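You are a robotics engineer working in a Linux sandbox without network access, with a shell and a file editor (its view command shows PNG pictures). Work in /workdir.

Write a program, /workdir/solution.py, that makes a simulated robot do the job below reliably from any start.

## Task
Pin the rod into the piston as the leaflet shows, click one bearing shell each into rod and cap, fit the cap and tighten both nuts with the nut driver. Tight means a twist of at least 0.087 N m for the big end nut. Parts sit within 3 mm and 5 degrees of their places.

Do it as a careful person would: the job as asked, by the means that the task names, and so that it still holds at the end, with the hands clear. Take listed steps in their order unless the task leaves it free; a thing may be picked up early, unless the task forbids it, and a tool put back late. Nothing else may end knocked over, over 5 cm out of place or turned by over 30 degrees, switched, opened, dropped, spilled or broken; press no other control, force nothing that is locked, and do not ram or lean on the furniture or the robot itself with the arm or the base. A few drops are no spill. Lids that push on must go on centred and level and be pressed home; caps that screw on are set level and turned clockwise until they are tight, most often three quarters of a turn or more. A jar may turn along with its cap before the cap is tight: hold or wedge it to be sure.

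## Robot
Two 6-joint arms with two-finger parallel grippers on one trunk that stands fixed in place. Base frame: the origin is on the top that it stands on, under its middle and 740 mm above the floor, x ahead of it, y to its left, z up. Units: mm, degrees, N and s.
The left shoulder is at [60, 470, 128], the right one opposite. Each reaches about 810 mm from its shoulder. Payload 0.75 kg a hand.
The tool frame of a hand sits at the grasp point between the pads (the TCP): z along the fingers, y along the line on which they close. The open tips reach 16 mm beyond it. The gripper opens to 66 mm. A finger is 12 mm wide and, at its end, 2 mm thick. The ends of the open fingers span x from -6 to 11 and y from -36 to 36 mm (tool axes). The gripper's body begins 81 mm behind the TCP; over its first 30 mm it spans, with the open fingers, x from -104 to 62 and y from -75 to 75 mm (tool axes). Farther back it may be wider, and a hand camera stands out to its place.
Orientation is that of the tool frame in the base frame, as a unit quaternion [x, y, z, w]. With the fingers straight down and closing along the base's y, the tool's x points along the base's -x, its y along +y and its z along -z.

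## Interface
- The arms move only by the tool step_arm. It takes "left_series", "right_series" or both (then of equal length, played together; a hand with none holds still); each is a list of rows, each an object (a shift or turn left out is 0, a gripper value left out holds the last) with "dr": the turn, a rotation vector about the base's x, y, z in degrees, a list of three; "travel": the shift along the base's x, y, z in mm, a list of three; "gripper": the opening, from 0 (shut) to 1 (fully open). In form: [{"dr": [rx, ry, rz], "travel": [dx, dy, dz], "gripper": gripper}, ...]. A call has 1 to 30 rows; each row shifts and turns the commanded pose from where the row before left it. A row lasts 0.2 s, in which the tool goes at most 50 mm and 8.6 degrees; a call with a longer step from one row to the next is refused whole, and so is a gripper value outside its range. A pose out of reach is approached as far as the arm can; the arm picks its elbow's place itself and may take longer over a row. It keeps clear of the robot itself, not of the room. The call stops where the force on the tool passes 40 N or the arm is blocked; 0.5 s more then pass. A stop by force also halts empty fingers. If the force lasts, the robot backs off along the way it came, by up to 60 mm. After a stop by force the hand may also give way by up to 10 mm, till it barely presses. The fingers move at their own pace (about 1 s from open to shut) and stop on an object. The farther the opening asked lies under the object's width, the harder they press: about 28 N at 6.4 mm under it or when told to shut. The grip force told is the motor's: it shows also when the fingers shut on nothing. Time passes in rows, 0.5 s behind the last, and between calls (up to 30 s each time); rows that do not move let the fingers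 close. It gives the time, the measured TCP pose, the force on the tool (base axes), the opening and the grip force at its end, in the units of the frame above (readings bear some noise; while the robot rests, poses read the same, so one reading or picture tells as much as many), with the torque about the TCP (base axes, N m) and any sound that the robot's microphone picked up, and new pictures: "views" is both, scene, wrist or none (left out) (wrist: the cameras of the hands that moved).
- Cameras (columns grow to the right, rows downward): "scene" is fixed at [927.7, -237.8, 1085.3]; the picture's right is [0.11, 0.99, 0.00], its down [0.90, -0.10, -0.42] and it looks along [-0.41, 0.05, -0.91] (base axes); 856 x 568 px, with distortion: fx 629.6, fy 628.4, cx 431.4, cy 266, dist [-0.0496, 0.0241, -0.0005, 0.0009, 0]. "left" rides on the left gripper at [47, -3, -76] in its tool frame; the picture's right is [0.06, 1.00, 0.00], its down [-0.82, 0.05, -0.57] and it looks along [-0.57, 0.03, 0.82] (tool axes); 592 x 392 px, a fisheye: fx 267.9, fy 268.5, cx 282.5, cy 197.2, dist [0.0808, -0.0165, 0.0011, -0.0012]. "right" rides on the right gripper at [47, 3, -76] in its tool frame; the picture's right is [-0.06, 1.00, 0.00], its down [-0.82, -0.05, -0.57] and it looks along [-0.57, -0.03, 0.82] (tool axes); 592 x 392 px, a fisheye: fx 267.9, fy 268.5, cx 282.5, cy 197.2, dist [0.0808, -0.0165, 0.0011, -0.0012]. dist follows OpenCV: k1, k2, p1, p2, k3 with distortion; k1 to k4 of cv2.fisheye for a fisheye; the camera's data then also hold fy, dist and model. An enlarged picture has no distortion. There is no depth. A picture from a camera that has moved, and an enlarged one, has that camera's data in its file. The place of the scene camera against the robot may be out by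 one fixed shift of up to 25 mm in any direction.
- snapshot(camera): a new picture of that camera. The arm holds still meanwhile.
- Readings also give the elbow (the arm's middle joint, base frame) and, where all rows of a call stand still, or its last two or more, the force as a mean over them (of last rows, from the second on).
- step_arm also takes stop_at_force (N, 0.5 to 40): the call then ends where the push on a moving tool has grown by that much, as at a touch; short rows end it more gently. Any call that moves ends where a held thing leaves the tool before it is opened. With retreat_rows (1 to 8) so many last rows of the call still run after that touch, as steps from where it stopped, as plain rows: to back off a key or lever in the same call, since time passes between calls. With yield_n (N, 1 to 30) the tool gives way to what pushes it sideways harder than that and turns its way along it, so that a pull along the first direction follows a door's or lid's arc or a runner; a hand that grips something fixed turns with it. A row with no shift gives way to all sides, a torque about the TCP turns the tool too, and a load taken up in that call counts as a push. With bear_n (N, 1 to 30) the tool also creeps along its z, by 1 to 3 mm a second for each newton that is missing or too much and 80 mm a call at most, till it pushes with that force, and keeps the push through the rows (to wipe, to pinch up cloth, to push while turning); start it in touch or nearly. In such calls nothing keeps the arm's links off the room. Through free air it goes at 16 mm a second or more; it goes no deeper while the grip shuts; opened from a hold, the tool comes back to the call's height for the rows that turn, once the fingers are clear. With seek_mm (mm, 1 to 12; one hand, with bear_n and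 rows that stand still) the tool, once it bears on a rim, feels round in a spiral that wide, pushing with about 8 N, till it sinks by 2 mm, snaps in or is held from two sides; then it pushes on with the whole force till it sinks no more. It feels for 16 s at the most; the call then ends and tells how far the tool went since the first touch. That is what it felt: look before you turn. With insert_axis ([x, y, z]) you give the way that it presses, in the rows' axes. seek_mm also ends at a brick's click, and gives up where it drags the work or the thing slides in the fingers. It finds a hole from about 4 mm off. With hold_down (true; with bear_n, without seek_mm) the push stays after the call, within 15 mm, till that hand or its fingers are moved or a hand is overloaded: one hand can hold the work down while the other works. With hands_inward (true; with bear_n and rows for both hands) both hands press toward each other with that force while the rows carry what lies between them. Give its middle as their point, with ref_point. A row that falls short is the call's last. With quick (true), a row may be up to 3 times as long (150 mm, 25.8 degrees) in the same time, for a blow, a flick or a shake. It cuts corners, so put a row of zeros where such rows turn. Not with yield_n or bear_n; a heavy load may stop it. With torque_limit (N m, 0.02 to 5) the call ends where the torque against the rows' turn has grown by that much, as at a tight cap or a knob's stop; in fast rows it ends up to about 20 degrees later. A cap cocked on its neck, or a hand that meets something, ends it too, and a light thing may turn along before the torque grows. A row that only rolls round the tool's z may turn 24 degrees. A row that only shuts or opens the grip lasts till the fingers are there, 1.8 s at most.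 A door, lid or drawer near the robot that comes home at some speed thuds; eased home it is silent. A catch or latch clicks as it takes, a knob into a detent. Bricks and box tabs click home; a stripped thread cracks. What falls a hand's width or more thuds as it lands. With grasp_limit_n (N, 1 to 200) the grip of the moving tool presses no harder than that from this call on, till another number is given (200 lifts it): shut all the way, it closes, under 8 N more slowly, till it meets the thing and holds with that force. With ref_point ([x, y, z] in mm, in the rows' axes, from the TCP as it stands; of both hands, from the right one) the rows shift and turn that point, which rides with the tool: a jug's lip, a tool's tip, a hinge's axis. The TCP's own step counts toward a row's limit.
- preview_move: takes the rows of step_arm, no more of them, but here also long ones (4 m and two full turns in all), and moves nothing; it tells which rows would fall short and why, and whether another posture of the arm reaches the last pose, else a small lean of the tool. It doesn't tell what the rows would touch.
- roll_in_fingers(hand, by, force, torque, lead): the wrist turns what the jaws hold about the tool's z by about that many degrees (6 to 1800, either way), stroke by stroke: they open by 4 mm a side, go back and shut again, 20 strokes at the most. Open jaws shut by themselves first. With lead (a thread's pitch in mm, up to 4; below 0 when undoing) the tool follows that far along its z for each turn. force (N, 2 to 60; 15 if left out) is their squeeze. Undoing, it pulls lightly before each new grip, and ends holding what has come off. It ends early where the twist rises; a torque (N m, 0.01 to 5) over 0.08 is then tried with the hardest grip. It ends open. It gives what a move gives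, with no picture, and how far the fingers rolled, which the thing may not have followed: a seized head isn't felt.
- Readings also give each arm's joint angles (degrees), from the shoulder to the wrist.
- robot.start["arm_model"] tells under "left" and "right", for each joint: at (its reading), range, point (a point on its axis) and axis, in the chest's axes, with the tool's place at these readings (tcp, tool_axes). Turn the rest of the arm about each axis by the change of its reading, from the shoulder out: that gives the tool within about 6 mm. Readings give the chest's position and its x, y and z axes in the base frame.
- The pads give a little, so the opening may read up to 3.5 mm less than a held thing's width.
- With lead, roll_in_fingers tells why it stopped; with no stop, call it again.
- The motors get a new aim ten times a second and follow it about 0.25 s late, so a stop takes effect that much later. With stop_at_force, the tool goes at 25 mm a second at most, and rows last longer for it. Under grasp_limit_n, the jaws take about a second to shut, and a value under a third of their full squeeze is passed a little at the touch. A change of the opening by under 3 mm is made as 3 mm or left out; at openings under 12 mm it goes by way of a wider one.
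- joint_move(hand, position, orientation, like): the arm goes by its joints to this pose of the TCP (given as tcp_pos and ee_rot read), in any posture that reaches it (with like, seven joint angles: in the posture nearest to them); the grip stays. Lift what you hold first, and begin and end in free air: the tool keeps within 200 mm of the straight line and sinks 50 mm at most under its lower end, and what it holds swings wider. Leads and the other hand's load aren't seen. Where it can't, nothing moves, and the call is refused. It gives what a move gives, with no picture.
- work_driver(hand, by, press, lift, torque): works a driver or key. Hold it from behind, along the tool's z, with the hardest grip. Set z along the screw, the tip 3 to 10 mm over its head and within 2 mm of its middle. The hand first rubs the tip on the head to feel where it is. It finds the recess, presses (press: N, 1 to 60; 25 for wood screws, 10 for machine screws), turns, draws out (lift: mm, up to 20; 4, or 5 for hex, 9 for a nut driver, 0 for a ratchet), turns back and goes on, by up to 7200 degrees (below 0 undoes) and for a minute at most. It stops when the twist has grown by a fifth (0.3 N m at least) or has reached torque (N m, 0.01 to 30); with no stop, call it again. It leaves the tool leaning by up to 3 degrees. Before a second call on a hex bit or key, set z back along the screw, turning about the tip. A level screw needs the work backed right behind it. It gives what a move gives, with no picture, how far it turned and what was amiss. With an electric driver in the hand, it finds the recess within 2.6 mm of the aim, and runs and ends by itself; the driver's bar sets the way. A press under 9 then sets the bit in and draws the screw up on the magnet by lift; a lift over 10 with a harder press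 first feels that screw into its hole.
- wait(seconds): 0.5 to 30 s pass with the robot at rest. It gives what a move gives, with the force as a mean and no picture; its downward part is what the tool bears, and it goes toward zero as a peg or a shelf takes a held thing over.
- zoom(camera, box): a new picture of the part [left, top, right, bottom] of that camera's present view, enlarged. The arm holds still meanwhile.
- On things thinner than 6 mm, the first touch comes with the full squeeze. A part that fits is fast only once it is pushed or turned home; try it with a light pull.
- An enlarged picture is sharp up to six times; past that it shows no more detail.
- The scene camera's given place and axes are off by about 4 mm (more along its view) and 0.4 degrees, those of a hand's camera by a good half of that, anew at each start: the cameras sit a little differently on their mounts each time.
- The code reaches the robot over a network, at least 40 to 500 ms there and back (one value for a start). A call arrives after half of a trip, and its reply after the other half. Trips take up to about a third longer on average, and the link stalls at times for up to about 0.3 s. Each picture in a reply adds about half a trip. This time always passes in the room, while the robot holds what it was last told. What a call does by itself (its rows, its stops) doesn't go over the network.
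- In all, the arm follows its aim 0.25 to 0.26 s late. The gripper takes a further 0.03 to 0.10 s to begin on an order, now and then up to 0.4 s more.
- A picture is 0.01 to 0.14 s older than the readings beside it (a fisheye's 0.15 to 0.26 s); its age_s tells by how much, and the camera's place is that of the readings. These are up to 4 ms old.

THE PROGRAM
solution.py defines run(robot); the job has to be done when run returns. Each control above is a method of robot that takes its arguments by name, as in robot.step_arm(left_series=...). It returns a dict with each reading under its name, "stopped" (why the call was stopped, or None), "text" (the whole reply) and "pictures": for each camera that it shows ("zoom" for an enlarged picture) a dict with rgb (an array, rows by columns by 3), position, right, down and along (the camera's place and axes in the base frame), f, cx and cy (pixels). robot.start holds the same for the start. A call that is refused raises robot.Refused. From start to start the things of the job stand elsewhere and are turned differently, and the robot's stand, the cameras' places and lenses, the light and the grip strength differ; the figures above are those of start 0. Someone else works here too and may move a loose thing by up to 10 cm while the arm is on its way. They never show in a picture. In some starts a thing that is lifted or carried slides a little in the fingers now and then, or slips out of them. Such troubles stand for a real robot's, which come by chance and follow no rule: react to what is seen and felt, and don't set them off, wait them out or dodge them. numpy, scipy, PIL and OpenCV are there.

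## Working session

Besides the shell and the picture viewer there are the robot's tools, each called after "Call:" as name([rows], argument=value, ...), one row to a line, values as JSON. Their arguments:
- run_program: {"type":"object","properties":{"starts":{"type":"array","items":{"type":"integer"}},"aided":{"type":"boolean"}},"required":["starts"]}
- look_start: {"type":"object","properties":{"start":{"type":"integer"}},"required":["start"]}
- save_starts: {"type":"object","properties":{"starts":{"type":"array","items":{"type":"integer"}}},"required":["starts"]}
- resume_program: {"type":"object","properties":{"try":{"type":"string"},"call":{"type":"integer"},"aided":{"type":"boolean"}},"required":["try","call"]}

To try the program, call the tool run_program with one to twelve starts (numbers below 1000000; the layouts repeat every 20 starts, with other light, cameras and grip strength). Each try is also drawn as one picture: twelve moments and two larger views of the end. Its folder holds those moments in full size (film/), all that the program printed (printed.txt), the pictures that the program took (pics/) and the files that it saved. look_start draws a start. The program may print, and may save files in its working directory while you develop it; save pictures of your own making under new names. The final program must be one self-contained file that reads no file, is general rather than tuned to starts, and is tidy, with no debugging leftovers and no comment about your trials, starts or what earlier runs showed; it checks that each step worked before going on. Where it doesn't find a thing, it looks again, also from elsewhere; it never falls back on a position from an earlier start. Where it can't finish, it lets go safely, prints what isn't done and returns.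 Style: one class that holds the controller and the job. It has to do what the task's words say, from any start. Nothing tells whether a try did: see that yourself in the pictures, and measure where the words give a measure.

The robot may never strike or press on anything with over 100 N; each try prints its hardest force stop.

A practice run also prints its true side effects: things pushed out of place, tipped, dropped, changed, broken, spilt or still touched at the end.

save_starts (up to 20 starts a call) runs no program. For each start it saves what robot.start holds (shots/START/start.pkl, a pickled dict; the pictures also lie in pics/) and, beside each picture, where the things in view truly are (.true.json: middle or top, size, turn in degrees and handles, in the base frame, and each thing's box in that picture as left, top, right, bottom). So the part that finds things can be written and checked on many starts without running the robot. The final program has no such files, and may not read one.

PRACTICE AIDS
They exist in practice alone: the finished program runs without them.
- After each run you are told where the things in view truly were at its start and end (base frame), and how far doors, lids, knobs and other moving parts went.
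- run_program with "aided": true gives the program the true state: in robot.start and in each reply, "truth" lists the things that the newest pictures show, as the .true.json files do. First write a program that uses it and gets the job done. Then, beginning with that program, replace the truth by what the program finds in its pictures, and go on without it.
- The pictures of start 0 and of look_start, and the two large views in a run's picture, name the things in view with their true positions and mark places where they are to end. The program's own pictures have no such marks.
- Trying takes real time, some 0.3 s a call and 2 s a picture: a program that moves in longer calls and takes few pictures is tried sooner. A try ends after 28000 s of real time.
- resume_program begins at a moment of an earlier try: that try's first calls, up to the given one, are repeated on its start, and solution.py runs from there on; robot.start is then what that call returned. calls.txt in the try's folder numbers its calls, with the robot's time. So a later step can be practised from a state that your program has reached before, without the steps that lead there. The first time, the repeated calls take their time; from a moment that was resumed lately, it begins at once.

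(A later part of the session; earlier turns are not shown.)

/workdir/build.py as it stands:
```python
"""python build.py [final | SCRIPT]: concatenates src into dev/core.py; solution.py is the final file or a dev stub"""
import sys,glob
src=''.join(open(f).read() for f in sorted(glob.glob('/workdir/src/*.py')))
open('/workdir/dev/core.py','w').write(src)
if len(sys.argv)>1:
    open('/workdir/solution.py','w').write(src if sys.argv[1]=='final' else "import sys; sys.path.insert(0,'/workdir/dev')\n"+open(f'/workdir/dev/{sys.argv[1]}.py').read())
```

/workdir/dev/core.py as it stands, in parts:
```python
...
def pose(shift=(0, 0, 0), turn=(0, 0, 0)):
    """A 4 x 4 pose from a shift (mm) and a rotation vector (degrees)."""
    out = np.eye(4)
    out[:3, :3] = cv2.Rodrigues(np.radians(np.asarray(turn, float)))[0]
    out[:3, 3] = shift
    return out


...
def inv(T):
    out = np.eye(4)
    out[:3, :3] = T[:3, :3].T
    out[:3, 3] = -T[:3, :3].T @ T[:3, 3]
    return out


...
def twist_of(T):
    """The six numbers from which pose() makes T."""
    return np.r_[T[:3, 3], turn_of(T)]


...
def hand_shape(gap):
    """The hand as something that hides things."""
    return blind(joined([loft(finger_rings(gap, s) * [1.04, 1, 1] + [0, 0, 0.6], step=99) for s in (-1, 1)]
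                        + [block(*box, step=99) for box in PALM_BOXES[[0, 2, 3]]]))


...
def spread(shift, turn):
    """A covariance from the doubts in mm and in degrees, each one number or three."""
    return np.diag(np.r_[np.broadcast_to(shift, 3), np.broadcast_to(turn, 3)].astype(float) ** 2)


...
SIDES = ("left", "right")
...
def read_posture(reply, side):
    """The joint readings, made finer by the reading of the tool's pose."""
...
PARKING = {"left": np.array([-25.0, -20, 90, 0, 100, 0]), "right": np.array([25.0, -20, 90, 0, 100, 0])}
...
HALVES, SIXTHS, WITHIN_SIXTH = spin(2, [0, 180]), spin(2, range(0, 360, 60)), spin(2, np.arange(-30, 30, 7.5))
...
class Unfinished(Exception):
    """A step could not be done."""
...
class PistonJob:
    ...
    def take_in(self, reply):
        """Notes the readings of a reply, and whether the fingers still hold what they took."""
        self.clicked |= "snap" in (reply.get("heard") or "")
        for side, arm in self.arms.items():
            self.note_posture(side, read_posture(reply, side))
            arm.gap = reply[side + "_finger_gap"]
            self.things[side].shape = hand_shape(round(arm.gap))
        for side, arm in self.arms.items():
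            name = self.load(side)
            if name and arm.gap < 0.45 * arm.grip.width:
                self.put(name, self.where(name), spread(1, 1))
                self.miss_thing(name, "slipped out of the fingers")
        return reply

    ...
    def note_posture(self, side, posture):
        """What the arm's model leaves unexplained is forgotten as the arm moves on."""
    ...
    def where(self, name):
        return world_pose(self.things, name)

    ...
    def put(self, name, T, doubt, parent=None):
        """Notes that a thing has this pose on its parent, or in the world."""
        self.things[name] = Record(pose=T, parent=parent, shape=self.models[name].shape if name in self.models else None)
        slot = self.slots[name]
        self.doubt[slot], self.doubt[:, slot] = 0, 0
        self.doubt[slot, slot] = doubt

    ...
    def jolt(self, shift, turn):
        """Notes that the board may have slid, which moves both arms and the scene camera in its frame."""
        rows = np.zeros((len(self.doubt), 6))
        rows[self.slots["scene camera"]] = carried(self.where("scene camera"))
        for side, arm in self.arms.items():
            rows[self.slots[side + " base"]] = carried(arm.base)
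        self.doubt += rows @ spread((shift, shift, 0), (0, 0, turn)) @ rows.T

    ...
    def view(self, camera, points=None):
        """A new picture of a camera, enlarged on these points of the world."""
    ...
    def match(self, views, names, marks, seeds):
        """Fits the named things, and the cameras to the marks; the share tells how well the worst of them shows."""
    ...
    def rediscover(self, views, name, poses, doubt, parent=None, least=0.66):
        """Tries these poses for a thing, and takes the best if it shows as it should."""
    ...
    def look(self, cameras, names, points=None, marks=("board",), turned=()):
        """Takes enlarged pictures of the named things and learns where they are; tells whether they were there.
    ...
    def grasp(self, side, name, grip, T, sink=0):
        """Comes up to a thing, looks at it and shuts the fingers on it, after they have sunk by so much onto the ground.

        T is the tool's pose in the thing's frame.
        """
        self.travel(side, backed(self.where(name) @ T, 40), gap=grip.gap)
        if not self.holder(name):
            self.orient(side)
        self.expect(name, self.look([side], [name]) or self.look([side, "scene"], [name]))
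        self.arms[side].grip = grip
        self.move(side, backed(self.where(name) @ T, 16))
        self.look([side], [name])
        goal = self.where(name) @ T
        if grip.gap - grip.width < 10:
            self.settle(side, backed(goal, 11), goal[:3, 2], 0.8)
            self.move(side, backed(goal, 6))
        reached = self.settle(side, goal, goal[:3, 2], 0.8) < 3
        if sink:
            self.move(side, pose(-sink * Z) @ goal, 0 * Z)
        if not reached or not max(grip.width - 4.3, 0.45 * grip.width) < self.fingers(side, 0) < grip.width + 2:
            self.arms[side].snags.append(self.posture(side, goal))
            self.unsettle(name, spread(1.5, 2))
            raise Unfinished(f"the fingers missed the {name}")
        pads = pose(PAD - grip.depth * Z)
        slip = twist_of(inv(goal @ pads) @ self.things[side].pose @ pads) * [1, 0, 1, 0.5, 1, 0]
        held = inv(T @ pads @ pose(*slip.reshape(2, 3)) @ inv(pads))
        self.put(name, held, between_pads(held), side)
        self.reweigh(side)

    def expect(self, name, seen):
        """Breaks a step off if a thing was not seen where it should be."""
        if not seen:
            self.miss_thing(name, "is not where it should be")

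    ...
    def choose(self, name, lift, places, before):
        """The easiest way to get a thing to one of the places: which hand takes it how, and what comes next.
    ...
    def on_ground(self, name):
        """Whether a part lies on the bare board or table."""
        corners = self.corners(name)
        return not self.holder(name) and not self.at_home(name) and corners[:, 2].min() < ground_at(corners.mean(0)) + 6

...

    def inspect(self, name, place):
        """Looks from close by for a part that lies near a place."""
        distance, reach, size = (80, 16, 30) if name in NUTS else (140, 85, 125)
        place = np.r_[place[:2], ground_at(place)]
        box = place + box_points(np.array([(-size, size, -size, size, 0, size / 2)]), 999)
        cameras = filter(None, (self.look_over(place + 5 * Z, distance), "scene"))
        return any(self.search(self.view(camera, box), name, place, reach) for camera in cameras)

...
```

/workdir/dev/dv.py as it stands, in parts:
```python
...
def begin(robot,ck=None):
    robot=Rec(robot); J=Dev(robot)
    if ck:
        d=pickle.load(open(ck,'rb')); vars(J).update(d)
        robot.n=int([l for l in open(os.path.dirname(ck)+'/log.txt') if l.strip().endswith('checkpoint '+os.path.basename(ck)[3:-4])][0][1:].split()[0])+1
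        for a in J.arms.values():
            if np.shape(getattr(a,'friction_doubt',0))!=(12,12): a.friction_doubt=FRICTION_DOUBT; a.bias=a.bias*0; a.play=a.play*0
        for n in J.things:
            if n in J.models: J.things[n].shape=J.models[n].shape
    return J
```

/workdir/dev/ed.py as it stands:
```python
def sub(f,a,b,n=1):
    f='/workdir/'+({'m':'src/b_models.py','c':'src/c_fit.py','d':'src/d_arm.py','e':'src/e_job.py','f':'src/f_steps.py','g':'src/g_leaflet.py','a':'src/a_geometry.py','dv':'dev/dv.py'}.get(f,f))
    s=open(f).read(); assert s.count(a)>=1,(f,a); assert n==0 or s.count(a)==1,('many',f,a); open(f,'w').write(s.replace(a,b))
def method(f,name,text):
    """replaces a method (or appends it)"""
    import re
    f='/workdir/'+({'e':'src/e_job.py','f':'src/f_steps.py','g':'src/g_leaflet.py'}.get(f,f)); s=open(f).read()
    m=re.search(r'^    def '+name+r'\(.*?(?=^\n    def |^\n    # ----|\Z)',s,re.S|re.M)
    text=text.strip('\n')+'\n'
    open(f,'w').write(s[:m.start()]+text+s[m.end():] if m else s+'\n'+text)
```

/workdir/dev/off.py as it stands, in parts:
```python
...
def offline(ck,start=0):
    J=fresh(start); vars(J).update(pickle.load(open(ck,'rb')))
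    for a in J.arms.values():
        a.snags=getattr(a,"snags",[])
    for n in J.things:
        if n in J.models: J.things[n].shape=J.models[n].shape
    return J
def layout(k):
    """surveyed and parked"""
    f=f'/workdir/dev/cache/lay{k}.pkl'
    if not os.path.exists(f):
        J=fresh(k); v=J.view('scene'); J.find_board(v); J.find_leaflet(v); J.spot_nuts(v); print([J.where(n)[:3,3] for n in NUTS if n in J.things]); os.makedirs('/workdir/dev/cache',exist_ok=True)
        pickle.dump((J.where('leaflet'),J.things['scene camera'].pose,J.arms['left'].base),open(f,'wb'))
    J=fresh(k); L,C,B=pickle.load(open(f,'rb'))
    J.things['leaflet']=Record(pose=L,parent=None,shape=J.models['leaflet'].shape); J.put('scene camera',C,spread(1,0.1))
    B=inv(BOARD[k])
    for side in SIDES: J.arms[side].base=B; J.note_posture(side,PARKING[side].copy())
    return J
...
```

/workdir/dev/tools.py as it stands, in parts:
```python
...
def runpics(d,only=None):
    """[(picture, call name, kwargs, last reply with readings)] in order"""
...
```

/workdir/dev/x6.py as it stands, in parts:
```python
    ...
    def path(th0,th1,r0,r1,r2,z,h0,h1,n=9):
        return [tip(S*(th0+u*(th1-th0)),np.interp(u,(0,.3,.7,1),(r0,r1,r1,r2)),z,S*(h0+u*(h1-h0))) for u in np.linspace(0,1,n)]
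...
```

View /workdir/pics/m.png

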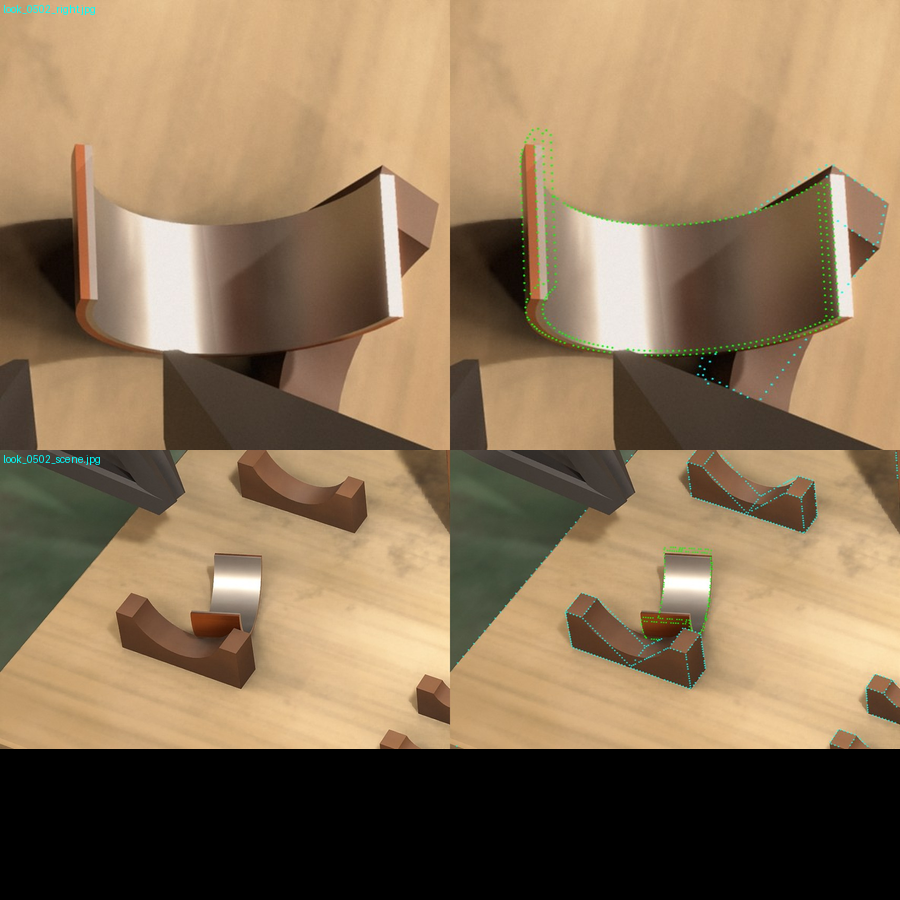

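```bash
cd /workdir/dev; python - <<'E'
from ed import *
sub('f','''        self.expect(name, self.look([side], [name]) or self.look([side, "scene"], [name]))
        self.arms[side].grip = grip
''','''        if not (self.look([side], [name]) or self.look([side, "scene"], [name])):
            self.expect(name, self.on_ground(name) and self.look_tilted([side, "scene"], name))
            raise Unfinished(f"the {name} lies tilted")
        self.arms[side].grip = grip
''')
sub('f','''    def inspect(self, name, place):
''','''    def look_tilted(self, cameras, name):
        """Looks whether a part on the ground lies tilted about where it was thought to lie."""
        corners = self.corners(name)
        middle = pose(corners.mean(0))
        views = [self.view(camera, np.r_[corners - 6, corners + 6]) for camera in cameras]
        poses = [middle @ pose(turn=(x, y, 0)) @ inv(middle) @ self.where(name) for x in (-14, 0, 14) for y in (-14, 0, 14)]
        return self.rediscover(views, name, poses, functools.partial(in_world, spread(2.5, 6)), least=0.7)

    def inspect(self, name, place):
''')
E
cd ..; python build.py; cat > /tmp/p50.py <<'E'
import sys,re; sys.path.insert(0,'/workdir/dev')
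from off import *
d='/workdir/runs/066_start43'
for n,T in ((502,(35.13,-263.65,38.51,0,0,-70.09)),(524,(35.98,-263.29,38.5,0,0,-67.56)),(547,(36.92,-262.31,38.5,0,0,-70.66)),(583,(35.1,-265.04,38.5,0,0,-64.7)),(628,(26.17,-263.88,15.,152.66,-95.35,0.02))):
    J=offline(f'{d}/ck_s6.pkl'); J.overlays=False; J.time_limit=9999; J.log=lambda *a:None
    P={p['call']:(p,last) for p,nm,kw,last in runpics(d,[n-1,n])}
    last=P[n][1]
    for s in SIDES: J.note_posture(s,read_posture(last,s)); J.arms[s].gap=last[s+'_finger_gap']; J.things[s].shape=hand_shape(round(J.arms[s].gap))
    J.put('shell 1',pose(T[:3],T[3:]),spread(1,1))
    V={P[k][0]['cam']:Record(picture=P[k][0],carrier=P[k][0]['cam']+' camera',mount=np.eye(4)) for k in (n-1,n)}
    J.view=lambda c,p=None:V[c]
    J.jolt(1,0.2)
    t=time.time(); ok=J.look_tilted(['right','scene'],'shell 1')
    print(n,ok,twist_of(J.where('shell 1')),J.match(list(V.values()),['shell 1'],('board',),1).match,time.time()-t)
    if n==502:
        for s in SIDES: J.note_posture(s,PARKING[s].copy())
        J.log=lambda *a:print(*a)
        J.choose('shell 1',[25*Z],J.where('cap')@pose(9*Z)@HALVES,[33*Z])
E
python /tmp/p50.py
```

```text
502 True [  33.97 -264.04   38.37   12.44   -8.58  -70.05] {'shell 1': (0.7643979057591623, 438), 'board': (0.6788685524126455, 408)} 2.4443562030792236
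choose shell 1 rh 11.3 20.4 tilt 39 head 20 x [0.73 0.26 0.63] at [   5. -274.   38.] 2.3s
524 True [  33.75 -264.2    37.59   11.55   -7.74  -69.99] {'shell 1': (0.7721739130434783, 444), 'board': (0.677257525083612, 405)} 2.323117256164551
547 True [  33.84 -264.36   37.62   11.77   -7.14  -69.99] {'shell 1': (0.7491103202846975, 421), 'board': (0.6747967479674797, 415)} 2.3458645343780518
583 True [  33.61 -264.28   38.31   10.01   -6.43  -70.48] {'shell 1': (0.7366609294320138, 428), 'board': (0.6620689655172414, 384)} 2.302186965942383
628 False [  26.17 -263.88   15.    152.66  -95.35    0.02] {'shell 1': (0.23741007194244604, 66), 'board': (0.6646433990895296, 438)} 2.065858840942383
```

```bash
cd /workdir/dev; python - <<'E'
from ed import *
sub('f','functools.partial(in_world, spread(2.5, 6)), least=0.7)','functools.partial(in_world, spread(2.5, 6)))')
E
cd ..; python build.py; sed -n 1,12p runs/066_start43/calls.txt | cut -c1-400; ls runs/066_start43/pics | head -8; cat runs/066_start43/pics/$(ls runs/066_start43/pics | grep json | sed -n 9p); cat dev/rec.py; cat runs/066_start43/printed.txt
```

```text
1 0.2 s snapshot
2 5.0 s step_arm
3 9.4 s step_arm
4 12.0 s step_arm
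5 13.1 s wait
6 13.2 s snapshot
7 14.9 s step_arm
8 15.9 s wait
9 16.0 s snapshot
10 18.1 s step_arm
11 19.2 s wait
12 19.3 s snapshot
000_left.json
000_left.png
000_right.json
000_right.png
000_scene.json
000_scene.png
001_scene.json
001_scene.png
{"position": [369.0, -181.0, 334.5], "right": [-0.6416, 0.7668, 0.0185], "down": [0.4743, 0.3776, 0.7953], "along": [0.6029, 0.5191, -0.6059], "f": 267.9, "cx": 282.5, "cy": 197.2, "fy": 268.5, "dist": [0.0808, -0.0165, 0.0011, -0.0012], "model": "fisheye", "age_s": 0.19}import pickle, time
class Rec:
    """dev only: records calls and replies"""
    def __init__(s, robot):
        s.r=robot; s.start=robot.start; s.Refused=robot.Refused; s.f=open('calls.pkl','wb'); s.n=0
        s.put('start',{},robot.start,0)
    def put(s,name,kw,r,dt):
        q=dict(r); q['pictures']={c:{k:v for k,v in p.items() if k!='rgb'} for c,p in r.get('pictures',{}).items()}
        pickle.dump((s.n,name,kw,q,dt),s.f); s.f.flush(); s.n+=1
    def __getattr__(s,name):
        def f(**kw):
            t=time.time()
            r=getattr(s.r,name)(**kw); s.put(name,kw,r,time.time()-t); return r
        return f
def load(d):
    out=[]
    with open(d+'/calls.pkl','rb') as f:
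        while True:
            try: out.append(pickle.load(f))
            except EOFError: return out
Trouble: the shell 1 slipped out of the fingers.
Trouble: the shell 1 is not where it should be.
Trouble: the shell 1 is not where it should be.
Trouble: the shell 1 is not where it should be.
Trouble: the shell 1 is not where it should be.
Trouble: the shell 1 is not where it should be.
Trouble: the shell 1 is not where it should be.
Trouble: the shell 1 is not where it should be.
Not done: clicking a shell into the cap, fitting the cap, starting the nut 1, starting the nut 2, tightening the nut 1, tightening the nut 2, putting the driver back.
```

```bash
cd /workdir; cat src/a_geometry.py; sed -n 1,160p src/b_models.py
```

```text
import functools
import itertools
from types import SimpleNamespace as Record

import cv2
import numpy as np
from numpy.lib.stride_tricks import sliding_window_view
from scipy.linalg import block_diag
from scipy.ndimage import maximum_filter
from scipy.spatial.transform import Rotation

X, Y, Z = np.eye(3)


# ---------------------------------------------------------------- poses

def pose(shift=(0, 0, 0), turn=(0, 0, 0)):
    """A 4 x 4 pose from a shift (mm) and a rotation vector (degrees)."""
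    out = np.eye(4)
    out[:3, :3] = cv2.Rodrigues(np.radians(np.asarray(turn, float)))[0]
    out[:3, 3] = shift
    return out


def frame(origin, x, y, z):
    out = np.eye(4)
    out[:3] = np.array([x, y, z, origin], float).T
    return out


def inv(T):
    out = np.eye(4)
    out[:3, :3] = T[:3, :3].T
    out[:3, 3] = -T[:3, :3].T @ T[:3, 3]
    return out


def apply(T, points):
    return np.asarray(points, float) @ T[:3, :3].T + T[:3, 3]


def turn_of(T):
    """The rotation vector of a pose, in degrees."""
    return Rotation.from_matrix(T[:3, :3]).as_rotvec(degrees=True)


def twist_of(T):
    """The six numbers from which pose() makes T."""
    return np.r_[T[:3, 3], turn_of(T)]


def spin(axis, angles):
    """Poses that are turned about axis 0, 1 or 2, one for each angle."""
    c, s = np.cos(np.radians(angles)), np.sin(np.radians(angles))
    i, j = (axis + 1) % 3, (axis + 2) % 3
    out = np.zeros(np.shape(c) + (4, 4)) + np.eye(4)
    out[..., i, i], out[..., i, j], out[..., j, i], out[..., j, j] = c, -s, s, c
    return out


def flattened(T, height=0):
    """The part of a pose that is a slide over the table, with this share of its height."""
    out = spin(2, np.degrees(np.arctan2(T[..., 1, 0] - T[..., 0, 1], T[..., 0, 0] + T[..., 1, 1])))
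    out[..., :3, 3] = T[..., :3, 3] * [1, 1, height]
    return out


def unit(v):
    v = np.asarray(v, float)
    return v / np.maximum(np.linalg.norm(v, axis=-1, keepdims=True), 1e-12)


def norm(v):
    return float(np.linalg.norm(v))


def apart(places, distance):
    """The places in turn, but for those that lie near an earlier one."""
    earlier = []
    for place in places:
        if all(norm((place - other)[:2]) > distance for other in earlier):
            earlier.append(place)
            yield place


# ---------------------------------------------------------------- shapes

def loft(rings, step=1.5, bare=(), crease=24):
    """A solid through rings of corners: its faces as triangles and points along its edges.

    Rings listed in bare give no edges; edges flatter than crease degrees count as outline only.
    """
    rings = np.array(rings, float)
    along = rings[-1].mean(0) - rings[0].mean(0)
    middle = rings[len(rings) // 2]
    if np.cross(middle, np.roll(middle, -1, 0)).sum(0) @ along < 0:
        rings = rings[:, ::-1]
    ahead = np.roll(rings, -1, 1)
    sides = unit(np.cross(ahead[1:] - rings[:-1], rings[1:] - ahead[:-1]))
    count = rings.shape[1]
    ends = [sign * unit(np.cross(rings[k], ahead[k]).sum(0)) for k, sign in ((0, -1), (-1, 1))]
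    normals = np.concatenate([[np.tile(ends[0], (count, 1))], sides, [np.tile(ends[1], (count, 1))]])
    hubs = [np.tile(rings[k].mean(0), (count, 1)) for k in (0, -1)]
    triangles = np.concatenate([
        np.stack([rings[:-1], ahead[:-1], ahead[1:]], 2).reshape(-1, 3, 3),
        np.stack([rings[:-1], ahead[1:], rings[1:]], 2).reshape(-1, 3, 3),
        np.stack([hubs[0], ahead[0], rings[0]], 1), np.stack([hubs[1], rings[-1], ahead[-1]], 1)])
    facing = np.concatenate([sides.reshape(-1, 3)] * 2 + [normals[0], normals[-1]])
    shown = [k for k in range(len(rings)) if k not in bare]
    edges = np.concatenate([
        np.stack([rings, ahead, normals[:-1], normals[1:]], 2)[shown].reshape(-1, 4, 3),
        np.stack([rings[:-1], rings[1:], sides, np.roll(sides, 1, 1)], 2).reshape(-1, 4, 3)])
    return edge_points(edges, step, crease, triangles, facing)


def edge_points(edges, step, crease, triangles=np.zeros((0, 3, 3)), facing=np.zeros((0, 3))):
    """A shape from edges given as start, end and the normals of the two faces that meet there."""
    counts = np.maximum(1, np.round(np.linalg.norm(edges[:, 1] - edges[:, 0], axis=1) / step)).astype(int)
    a, b, left, right = np.repeat(edges, counts, 0).transpose(1, 0, 2)
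    share = np.concatenate([(np.arange(n) + 0.5) / n for n in counts])[:, None]
    return Record(points=a + (b - a) * share, tangents=unit(b - a), left=left, right=right,
                  sharp=(left * right).sum(1) < np.cos(np.radians(crease)),
                  triangles=triangles, facing=facing)


def lift(outline, axis, height):
    """Flat corners as points in the plane at this height along axis 0, 1 or 2."""
    return np.insert(np.asarray(outline, float), axis, height, axis=1)


def prism(outline, axis, low, high, **options):
    return loft([lift(outline, axis, low), lift(outline, axis, high)], **options)


def rectangle(u0, u1, v0, v1):
    return np.array([(u0, v0), (u1, v0), (u1, v1), (u0, v1)], float)


def block(x0, x1, y0, y1, z0, z1, **options):
    return prism(rectangle(x0, x1, y0, y1), 2, z0, z1, **options)


def arc(radius, start=0, end=360, count=32, centre=(0, 0)):
    angles = np.radians(np.linspace(start, end, count, endpoint=abs(end - start) < 360))
    return np.c_[np.cos(angles), np.sin(angles)] * radius + centre


def lathe(profile, axis, centre=(0, 0), count=32, **options):
    """A turned solid from (radius, height) pairs."""
    return loft([lift(arc(r, count=count, centre=centre), axis, h) for r, h in profile], **options)


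def marking(outline, axis, height, side, step=1.5):
    """A closed line on a face, such as the rim of a hole."""
    ring = lift(outline, axis, height)
    normal = np.tile(np.eye(3)[axis] * side, (len(ring), 1))
    shape = edge_points(np.stack([ring, np.roll(ring, -1, 0), normal, normal], 1), step, 0)
    shape.sharp[:] = True
    return shape


def moved(T, shape):
    R = T[:3, :3].T
    return Record(points=apply(T, shape.points), tangents=shape.tangents @ R, left=shape.left @ R,
                  right=shape.right @ R, sharp=shape.sharp, triangles=apply(T, shape.triangles),
                  facing=shape.facing @ R)


def joined(shapes):
    return Record(**{key: np.concatenate([vars(s)[key] for s in shapes]) for key in vars(shapes[0])})


def trimmed(shape, keep):
    """The same solid with only some of its edge points."""
    return Record(**{key: value if key in ("triangles", "facing") else value[keep]
                     for key, value in vars(shape).items()})


# ---------------------------------------------------------------- pictures

def camera_pose(picture):
    T = frame(picture["position"], picture["right"], picture["down"], picture["along"])
    u, _, v = np.linalg.svd(T[:3, :3])
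    T[:3, :3] = u @ v
    return T


def project(picture, points):
    """Pixels of points given in the camera's axes."""
    points = np.asarray(points, float).reshape(-1, 3)
    depth = np.maximum(points[:, 2:], 1e-3)
    flat = points[:, :2] / depth
    k = picture.get("dist")
    if picture.get("model") == "fisheye":
        r = np.maximum(np.linalg.norm(flat, axis=1, keepdims=True), 1e-9)
        a = np.arctan(r)
        flat = flat / r * a * (1 + k[0] * a ** 2 + k[1] * a ** 4 + k[2] * a ** 6 + k[3] * a ** 8)
    elif k is not None:
        r2 = np.minimum((flat ** 2).sum(1, keepdims=True), 2.0)
        x, y = flat[:, :1], flat[:, 1:]
        flat = (flat * (1 + k[0] * r2 + k[1] * r2 ** 2 + k[4] * r2 ** 3)
                + np.c_[2 * k[2] * x * y + k[3] * (r2 + 2 * x * x), k[2] * (r2 + 2 * y * y) + 2 * k[3] * x * y])
    return flat * [picture["f"], picture.get("fy", picture["f"])] + [picture["cx"], picture["cy"]]


def rays(picture, pixels):
    """Unit directions, in the camera's axes, of pixels."""
    pixels = np.asarray(pixels, float).reshape(-1, 1, 2)
    K = np.array([[picture["f"], 0, picture["cx"]], [0, picture.get("fy", picture["f"]), picture["cy"]], [0, 0, 1]])
    k = np.asarray(picture.get("dist", np.zeros(5)), float)
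    undo = cv2.fisheye.undistortPoints if picture.get("model") == "fisheye" else cv2.undistortPoints
    flat = undo(pixels, K, k).reshape(-1, 2)
    return unit(np.c_[flat, np.ones(len(flat))])


def hidden(points, solids, slack=0.6):
    """Which points lie behind one of the solids, all given in the camera's axes."""
    distance = np.linalg.norm(points, axis=1)
    way = (points / distance[:, None]).astype(np.float32)
    out = np.zeros(len(points), bool)
    for triangles, facing in solids:
        offset = (triangles[:, 0] * facing).sum(1)
        front = (offset < -1e-6) & (triangles[:, :, 2].max(1) > 0)
        if not front.any():
            continue
        corners, facing, offset = triangles[front], facing[front], offset[front]
        centre = corners.reshape(-1, 3).mean(0)
        radius = np.linalg.norm(corners - centre, axis=2).max()
        near = np.nonzero(np.linalg.norm(np.cross(way, centre), axis=1) < radius)[0]
        walls = np.cross(corners, np.roll(corners, -1, 1))
        volume = (walls[:, 0] * corners[:, 2]).sum(1)
        walls = (walls * np.sign(volume)[:, None, None]).astype(np.float32)
        w = way[near]
        i, j = np.nonzero((w @ walls[:, 0].T > 0) & (w @ walls[:, 1].T > 0) & (w @ walls[:, 2].T > 0))
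        reach = offset[j] / np.minimum((w[i] * facing[j]).sum(1), -1e-9)
        crossings = -np.sign(volume[j]) * (reach < distance[near[i]] - slack)
        out[near] |= np.bincount(i, crossings, len(near)) > 0.5
    return out


def visible_edges(picture, camera, bodies, spacing=4.0):
    """For each (shape, pose), the numbers of its edge points that the picture should show."""
    height, width = picture["rgb"].shape[:2]
    back = inv(camera)
    local = [back @ T for _, T in bodies]
    solids = [(apply(L, s.triangles), s.facing @ L[:3, :3].T) for (s, _), L in zip(bodies, local)]
    out = []
    for (shape, _), L in zip(bodies, local):
        sight = unit(shape.points - inv(L)[:3, 3])
        a, b = (sight * shape.left).sum(1), (sight * shape.right).sum(1)
        index = np.nonzero((a * b < 0) | shape.sharp & (np.minimum(a, b) < 0))[0]
        points = apply(L, shape.points[index])
        pixels = project(picture, points)
        keep = ((points[:, 2] > 8) & (unit(points)[:, 2] > 0.47) & (pixels > 4).all(1)
                & (pixels < [width - 5, height - 5]).all(1)
                & (np.abs((sight[index] * shape.tangents[index]).sum(1)) < 0.97))
        index, points, pixels = index[keep], points[keep], pixels[keep]
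        keep = ~hidden(points, solids)
        index, pixels = index[keep], pixels[keep]
        out.append(index[np.unique((pixels // spacing) @ [1, 4096], return_index=True)[1]])
    return out


def edge_pixels(picture, L, shape, index):
    """Pixels and picture normals of a shape's edge points, at pose L in the camera's axes."""
    pixels = project(picture, apply(L, shape.points[index]))
    along = unit(project(picture, apply(L, shape.points[index] + 0.05 * shape.tangents[index])) - pixels)
    return pixels, np.c_[-along[:, 1], along[:, 0]]


def edge_image(picture):
    """The picture as the edge search reads it: dark tones lifted, lightly smoothed."""
    if "tones" not in picture:
        picture["tones"] = cv2.GaussianBlur(16 * np.sqrt(picture["rgb"].astype(np.float32) + 6), (0, 0), 0.7)
    return picture["tones"]


def edge_candidates(picture, pixels, normals, reach, count=4):
    """The strongest edges across each point: their offsets along the normal, and strengths."""
    offsets = np.arange(-reach - 2, reach + 3, dtype=np.float32)
    along = np.c_[normals[:, 1], -normals[:, 0]]
    profile = 0
    for side in (-2.0, -1.0, 0.0, 1.0, 2.0):
        at = ((pixels + side * along)[:, None] + offsets[None, :, None] * normals[:, None]).astype(np.float32)
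        profile = profile + cv2.remap(edge_image(picture), at[..., 0], at[..., 1], cv2.INTER_LINEAR,
                                      borderMode=cv2.BORDER_REPLICATE) / 5
    slope = np.sqrt(((profile[:, 2:] - profile[:, :-2]) ** 2).mean(2)) / 2
    before, at, after = slope[:, :-2], slope[:, 1:-1], slope[:, 2:]
    peaks = np.where((at >= before) & (at > after), at, 0)
    best = np.argsort(-peaks, 1)[:, :count]
    shift = (before - after) / np.minimum(2 * (before - 2 * at + after), -1e-6)
    return (np.take_along_axis(shift.clip(-0.5, 0.5), best, 1) + best - reach,
            np.take_along_axis(peaks, best, 1))


# ---------------------------------------------------------------- the things of the job
# The world is the board's frame: its origin lies on the table under the piston's axis, x runs along
# the wrist pin away from the robot and y along the board towards the nut driver.

BOARD_TOP, PIN_HEIGHT, ROD_LENGTH, STUD_Y, STUD_TOP, CAP_BOSS, NUT_HEIGHT = 15.0, 46.0, 120.0, 31.0, 31.0, 24.0, 9.0
SHELL_BORE, SPLIT_FACE, PITCH, SOCKET_DEPTH, HOLDER_DEPTH = 21.2, 165.3, 1.0, 8.1, 30.0
HOMES = {"piston": (0, 0, 0), "rod": (-70, -160, 151.6), "pin": (60, -150, 34.5), "cap": (-70, 160, 48),
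         "shell 1": (60, -270, 46.1), "shell 2": (-40, -270, 46.1), "driver": (20, 280, BOARD_TOP)}
LOADS = {"piston": (3.4, 33), "rod": (4.0, -52), "pin": (0.8, 0), "cap": (1.6, -14), "driver": (0.6, 55)}  # N, and at which z
GROUND_BOXES = np.array([(-900, 900, -1200, 1200, -100, 0), (-170, 130, -340, 340, 0, BOARD_TOP)])


def ground_at(place):
    """The height of the board or the table under a place."""
    return BOARD_TOP * (abs(place[0] + 20) < 150 and abs(place[1]) < 340)


def both_sides(outline):
    outline = np.array(outline, float)
    return np.r_[outline, (outline * [-1, 1])[::-1]]


def mirrored(boxes, axis):
    """Boxes (x0, x1, y0, y1, z0, z1) together with their mirror images."""
    boxes = np.array(boxes, float).reshape(-1, 3, 2)
    images = boxes.copy()
    images[:, axis] = -boxes[:, axis, ::-1]
    return np.r_[boxes, images].reshape(-1, 6)


def shifted(boxes, x, y):
    return np.array(boxes, float).reshape(-1, 6) + [x, x, y, y, 0, 0]


def blind(shape):
    """A solid that only hides what lies behind it."""
    return trimmed(shape, np.zeros(len(shape.points), bool))


def see_through(shape):
    """The edges of a solid, which hide nothing."""
    return Record(**dict(vars(shape), triangles=shape.triangles[:0], facing=shape.facing[:0]))


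def model(shapes, boxes):
    """What a thing looks like, and the boxes that the hands keep out of."""
    return Record(shape=joined(shapes), boxes=np.array(boxes, float).reshape(-1, 6))


def board_model():
    def vee(width, mouth, top, bottom):
        return [(width, BOARD_TOP), (width, top), (mouth, top), (0, bottom), (-mouth, top), (-width, top),
                (-width, BOARD_TOP)]

    def at(name, *shapes):
        return moved(pose((*HOMES[name][:2], 0)), joined(shapes))

    shapes = [prism(rectangle(-170, 130, -340, 340), 2, 0, 13.5, step=4, bare=(0,)),
              marking(rectangle(108.8, 125, -85, 85), 2, 15.2, 1, step=3), block(-46, 46, -56, 56, 15, 29)]
    for s in (-1, 1):
        shapes.append(prism(np.array([(40.2, 29), (56, 29), (56, 161), (44, 161), (40.2, 153)]) * [s, 1], 0, -22, 22))
        shapes += [prism(np.array([(11.2, 133), (22, 133), (22, 161), (15, 161), (11.2, 153)]) * [t, 1],
                         1, s * 32, s * 40.2) for t in (-1, 1)]
        shapes += [at("rod", block(-20.8, 20.8, s * 27.1, s * 39.7, 15, 129.3)),
                   at("pin", prism(vee(16.4, 8.3, 31, 23), 0, s * 12, s * 20))]
    shapes += [at("rod", block(-20.8, 20.8, -27.1, 27.1, 15, 42.7)), at("cap", block(-15.8, 15.8, -34.9, 34.9, 15, 18.3)),
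               at("driver", block(-20, 20, -20, 20, 15, 45), marking(arc(8.65), 2, 45, 1))]
    shapes += [at(name, prism(vee(29.3, 21.2, 37, 16), 0, -6, 6)) for name in ("shell 1", "shell 2")]
    boxes = [[(-46, 46, -56, 56, 0, 29), (57, 63, 137, 143, 0, 20), (57, 63, 187, 193, 0, 20)],
             mirrored([(-22, 22, 40.2, 56, 0, 161), *mirrored([(11.2, 22, 32, 45, 133, 161)], 0)], 1),
             shifted([*mirrored([(-21, 21, 27, 40, 0, 130)], 1), (-21, 21, -40, 40, 0, 43)], *HOMES["rod"][:2]),
             shifted(mirrored([(12, 20, -16.4, 16.4, 0, 31)], 0), *HOMES["pin"][:2]),
             shifted((-16, 16, -35, 35, 0, 19), *HOMES["cap"][:2]),
             shifted((-20, 20, -20, 20, 0, 45), *HOMES["driver"][:2])]
    boxes += [shifted((-6, 6, -29.3, 29.3, 0, 37), *HOMES[name][:2]) for name in ("shell 1", "shell 2")]
    return model(shapes, np.concatenate(boxes))


def piston_model():
    """It stands on its crown. A ring shuts the bore at -x, so the pin goes in at +x."""
    shapes = [lathe([(36, 15), (36, 30)], 2, count=48), marking(arc(7, centre=(0, PIN_HEIGHT)), 0, -28.8, -1)]
    for s in (-1, 1):
        boss = both_sides([(18, 30), (15.8, 55), (8, 62)])
        shapes += [see_through(prism(boss, 0, s * 10.9, s * 29)), blind(prism(boss, 0, s * 10.9, s * 27)),
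                   marking(arc(10.15, centre=(0, PIN_HEIGHT)), 0, s * 29, s),
                   marking(arc(9.1, centre=(0, PIN_HEIGHT)), 0, s * 10.9, -s),
                   prism(np.r_[arc(36, 50.3, 129.7, 11), arc(31.8, 136.3, 43.7, 11)] * [1, s], 2, 30, 67)]
        webs = joined([block(s * 20, s * 22.9, t * 15, t * 24.5, 30, 56) for t in (-1, 1)])
        shapes.append(trimmed(webs, (webs.points[:, 2] > 55.9) & (np.abs(np.abs(webs.points[:, 1]) - 19) < 3.5)))
    return model(shapes, [(-35, 35, -10, 10, 15, 30), (-30, 30, -20, 20, 15, 30),
                          *mirrored([(10.9, 29, -16.5, 16.5, 15, 55), (10.9, 29, -11, 11, 15, 62),
                                     (20, 23, -25, 25, 15, 56)], 0),
                          *mirrored([(-23, 23, 22, 29, 15, 67), (-14, 14, 29, 36, 15, 67), (-20, 20, 29, 33, 15, 67)], 1)])


def rod_model():
    """Its origin is the middle of the big end; z runs along the studs and x along the bores."""
    big_end = np.r_[[(12, -40.1), (26.3, -21.7), (39, -21.7), (39, 0)], arc(23.5, 0, -180, 25),
                    [(-39, 0), (-39, -21.7), (-26.3, -21.7), (-12, -40.1)]]
    shapes = [prism(big_end, 0, -10, 10, step=1), prism(both_sides([(12, -40.1), (8.1, -106.9)]), 0, -7, 7),
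              lathe([(15.5, -10), (15.5, 10)], 0, (0, -ROD_LENGTH), step=1)]
    for s in (-1, 1):
        shapes += [lathe([(3, 0), (3, STUD_TOP - 1), (2, STUD_TOP)], 2, (0, s * STUD_Y), 16, step=0.7, crease=50),
                   marking(arc(9.1, centre=(0, -ROD_LENGTH)), 0, s * 10, s)]
    return model(shapes, [(-10, 10, -15.5, 15.5, -135.5, -104.5), (-7, 7, -11, 11, -105, -40),
                          (-10, 10, -22, 22, -40, -22),
                          *mirrored([(-10, 10, 22, 39, -22, 0), (-3, 3, 28, 34, 0, STUD_TOP)], 1)])


def cap_model():
    """Its origin is the middle of its bore; z points out of the split face."""
    arch = prism(np.r_[[(17.5, -29), (21.5, -24), (23.51, -24)], arc(23.5, 0, -180, 25),
                       [(-23.51, -24), (-21.5, -24), (-17.5, -29)]], 0, -10, 10, step=1)
    shapes = [trimmed(arch, (np.abs(arch.points[:, 1]) < 23.2) | (arch.points[:, 2] > -3))]
    for s in (-1, 1):
        boss = prism(both_sides([(10, 23.5), (10, 35), (5, 39)]) * [1, s], 2, -CAP_BOSS, 0, step=1)
        hole = arc(3.45, count=16, centre=(0, s * STUD_Y))
        shapes += [trimmed(boss, np.abs(boss.points[:, 1]) > 23.8), marking(hole, 2, 0, 1), marking(hole, 2, -CAP_BOSS, -1)]
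    return model(shapes, [(-10, 10, -21, 21, -29, -22), *mirrored([(-10, 10, 21, 39, -CAP_BOSS, 0)], 1)])


def shell_model():
    """It lies in its frame as the cap does."""
    return model([prism(np.r_[arc(23.5, 0, -180, 25), arc(SHELL_BORE, -180, 0, 25)], 0, -10.2, 10.2, step=1)]
                 + [marking(rectangle(-10.2, 10.2, s * SHELL_BORE, s * 22.3), 2, 0, 1, step=1) for s in (-1, 1)],
                 [(-10.2, 10.2, -15, 15, -23.5, -SHELL_BORE), *mirrored([(-10.2, 10.2, 17, 23.5, -16, 0)], 1)])


def pin_model():
    return model([lathe([(7.6, -28), (9, -25.75), (9, 25.75), (7.6, 28)], 0, step=1, crease=50)]
                 + [marking(arc(5.43), 0, s * 28, s) for s in (-1, 1)], (-28, 28, -9, 9, -9, 9))


def hexagon(across, height):
    """Its flats face along x."""
    return lift(arc(across / np.sqrt(3), 30, 390, 6), 2, height)


def nut_model():
    holes = [marking(arc(3.27, count=24), 2, height, side, step=0.5) for height, side in ((0, -1), (NUT_HEIGHT, 1))]
    return model([loft([hexagon(10, 0), hexagon(10, NUT_HEIGHT)], step=0.5), *holes], (-5, 5, -5.5, 5.5, 0, NUT_HEIGHT))


def driver_model():
    """Its origin is the mouth of the socket, whose corners point along x; z runs up to the handle."""
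    lobes = arc(1, count=36) * (1 - 0.07 * np.cos(np.radians(np.arange(36) * 60)))[:, None]
    handle = [lift(lobes * r, 2, z) for r, z in ((8.5, 39.2), (14.9, 45.9), (14.9, 91.8), (11.4, 98))]
    return model([loft(handle, crease=40, bare=(1, 2)), lathe([(4.3, 18.4), (4.3, 39.2)], 2, bare=(0,)),
                  lathe([(7.8, 0), (7.8, 18.4), (6.3, 19.9)], 2, step=1, crease=60)],
                 [(-15, 15, -15, 15, 39, 98), (-7.5, 7.5, -7.5, 7.5, 0, 39)])


def leaflet_model():
    """Its frame lies in its face: the origin is the middle of the foot edge and z runs up the page."""
    card = block(-2, 0, -210, 210, 0, 304, step=6)
    return model([trimmed(card, card.points[:, 0] > -0.5), marking(rectangle(-202, 202, 7, 273), 0, 0.1, 1, step=8)],
                 [(-8, 0, -210, 210, 0, 304), (-90, 0, -210, 210, 0, 130)])
```

```bash
cd /workdir; grep -H "slipped" runs/06[0-6]_start*/log.txt | cut -c1-60,60-200 | awk '{print $1,$2,$4,$5,$6,$7, $(NF-4),$(NF-2),$NF}' | sed 's/runs\///; s/\/log.txt//' ; for r in 064_start28 065_start34 066_start52; do ls -d runs/$r && grep -nE "slipped" -B6 -A3 runs/$r/log.txt | cut -c1-170 | tail -14; done
```

```text
061_start47:[425 t665] Unfinished('the shell 1 slipped take_in:19 pause:1315 look:1394
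063_start10:[57 t80] Unfinished('the shell 1 slipped take_in:19 drop:9 lift:17
063_start10:[167 t243] Unfinished('the nut 1 slipped take_in:19 drop:9 follow:13
063_start10:[329 t467] Unfinished('the driver slipped out take_in:19 play:1453 follow:1491
063_start10:[466 t711] Unfinished('the cap slipped out take_in:19 drop:9 follow:13
063_start13:[58 t78] Unfinished('the piston slipped out take_in:19 drop:9 lift:17
063_start13:[225 t365] Unfinished('the rod slipped out take_in:19 drop:9 lift:17
063_start13:[316 t513] Unfinished('the pin slipped out take_in:19 drop:9 lift:17
063_start13:[379 t606] Unfinished('the pin slipped out take_in:19 play:1453 follow:1491
063_start17:[58 t86] Unfinished('the piston slipped out take_in:19 drop:9 lift:17
063_start17:[545 t1154] Unfinished('the pin slipped out take_in:19 drop:9 follow:13
063_start2:[59 t84] Unfinished('the shell 1 slipped take_in:19 drop:9 follow:13
063_start2:[152 t203] Unfinished('the nut 1 slipped take_in:19 drop:9 follow:13
063_start2:[215 t284] Unfinished('the driver slipped out take_in:19 drop:9 follow:13
063_start2:[285 t366] Unfinished('the cap slipped out take_in:19 drop:9 follow:13
063_start3:[56 t92] Unfinished('the piston slipped out take_in:19 drop:9 lift:17
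063_start3:[107 t181] Unfinished('the rod slipped out take_in:19 drop:9 follow:13
063_start3:[203 t342] Unfinished('the pin slipped out take_in:19 drop:9 follow:13
063_start4:[58 t86] Unfinished('the shell 1 slipped take_in:19 drop:9 lift:17
063_start4:[172 t254] Unfinished('the nut 1 slipped take_in:19 drop:9 follow:13
063_start4:[406 t579] Unfinished('the cap slipped out take_in:19 drop:9 lift:17
063_start6:[60 t91] Unfinished('the shell 1 slipped take_in:19 drop:9 lift:17
063_start6:[179 t271] Unfinished('the nut 1 slipped take_in:19 drop:9 follow:13
063_start6:[238 t362] Unfinished('the driver slipped out take_in:19 drop:9 lift:17
063_start9:[58 t83] Unfinished('the piston slipped out take_in:19 drop:9 follow:13
063_start9:[150 t198] Unfinished('the rod slipped out take_in:19 drop:9 lift:17
063_start9:[277 t360] Unfinished('the pin slipped out take_in:19 drop:9 lift:17
064_start23:[360 t505] Unfinished('the shell 2 slipped take_in:19 play:1490 follow:1528
064_start23:[393 t556] Unfinished('the shell 2 slipped take_in:19 command:1536 move:1550
064_start23:[713 t991] Unfinished('the nut 1 slipped take_in:19 play:1490 follow:1528
064_start26:[160 t278] Unfinished('the rod slipped out take_in:19 command:1536 move:1550
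064_start26:[196 t333] Unfinished('the rod slipped out take_in:19 command:1536 move:1550
064_start28:[465 t576] Unfinished('the cap slipped out take_in:19 play:1490 follow:1528
064_start45:[80 t105] Unfinished('the piston slipped out take_in:19 command:1536 move:1550
064_start45:[166 t224] Unfinished('the rod slipped out take_in:19 play:1490 follow:1528
064_start96:[289 t474] Unfinished('the pin slipped out take_in:19 command:1536 move:1550
064_start96:[640 t1109] Unfinished('the pin slipped out take_in:19 pause:1332 look:1411
065_start116:[344 t505] Unfinished('the shell 2 slipped take_in:19 play:1538 follow:1576
065_start38:[59 t88] Unfinished('the piston slipped out take_in:19 play:1538 follow:1576
066_start136:[51 t63] Unfinished('the piston slipped out take_in:19 command:1590 move:1604
066_start41:[86 t118] Unfinished('the piston slipped out take_in:19 command:1590 move:1604
066_start43:[460 t547] Unfinished('the shell 1 slipped take_in:19 play:1544 follow:1582
066_start52:[51 t76] Unfinished('the piston slipped out take_in:19 command:1590 move:1604
066_start52:[393 t582] Unfinished('the shell 2 slipped take_in:19 play:1544 follow:1582
066_start52:[1208 t2018] Unfinished('the driver slipped out take_in:19 play:1544 follow:1582
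runs/064_start28
285-[460 t565] fingers left 30 -> 29.7 force 0.0
286-[462 t572] travel left tilt 11 head -12 x [-0.91  0.38 -0.18] at [-250.  326.  338.] 0.1s
287-[464 t573] look right ok cap:0.94/331 0.1s
288-[464 t573] choose cap rd 1.0 20 tilt 96 head 83 x [ 0.96 -0.14  0.23] at [-111.   93.  296.] 0.1s
289-[465 t576] SOUND heard: thud 'thud'
290-[465 t576] STOP stopped in row 7 (right hand): the held thing left the tool; the commanded pose is now the measured one
291:[465 t576] TROUBLE Unfinished('the cap slipped out of the fingers') miss_thing:1152 < take_in:1143 < take_in:19 < play:1490 < follow:1528
292-[469 t579] fingers right 30 -> 30.0 force 0.1
293-[472 t588] travel right tilt 10 head 23 x [-0.89 -0.41 -0.18] at [-251. -387.  337.] 0.0s
294-[474 t588] look scene ok board:0.92/1275 0.0s
runs/065_start34
runs/066_start52
267-[397 t586] fingers right 30 -> 30.1 force 0.1
268-[399 t592] travel right tilt 9 head 17 x [-0.89 -0.42 -0.16] at [-249. -389.  337.] 0.0s
269-[401 t592] look scene ok board:0.95/1279 0.0s
--
767-[1202 t2011] settle left 0.43 in 1
768-[1203 t2012] fingers left 0 -> 26.9 force 31.0
769-[1207 t2016] look left ok driver:0.89/158 board:0.95/197 0.1s
770-[1207 t2016]       driver [ 0.03  0.16  0.49  1.31 -0.55  0.17]
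771-[1208 t2018] SOUND heard: thud 'thud'
772-[1208 t2018] STOP stopped in row 7 (left hand): the held thing left the tool; the commanded pose is now the measured one
773:[1208 t2018] TROUBLE Unfinished('the driver slipped out of the fingers') miss_thing:1202 < take_in:1193 < take_in:19 < play:1544 < follow:1582
774-[1211 t2023] fingers left 44 -> 43.5 force 0.1
775-[1214 t2029] travel left tilt 11 head -10 x [-0.91  0.38 -0.18] at [-246.  328.  337.] 0.0s
776-[1216 t2029] look scene ok board:0.96/1278 0.0s
```

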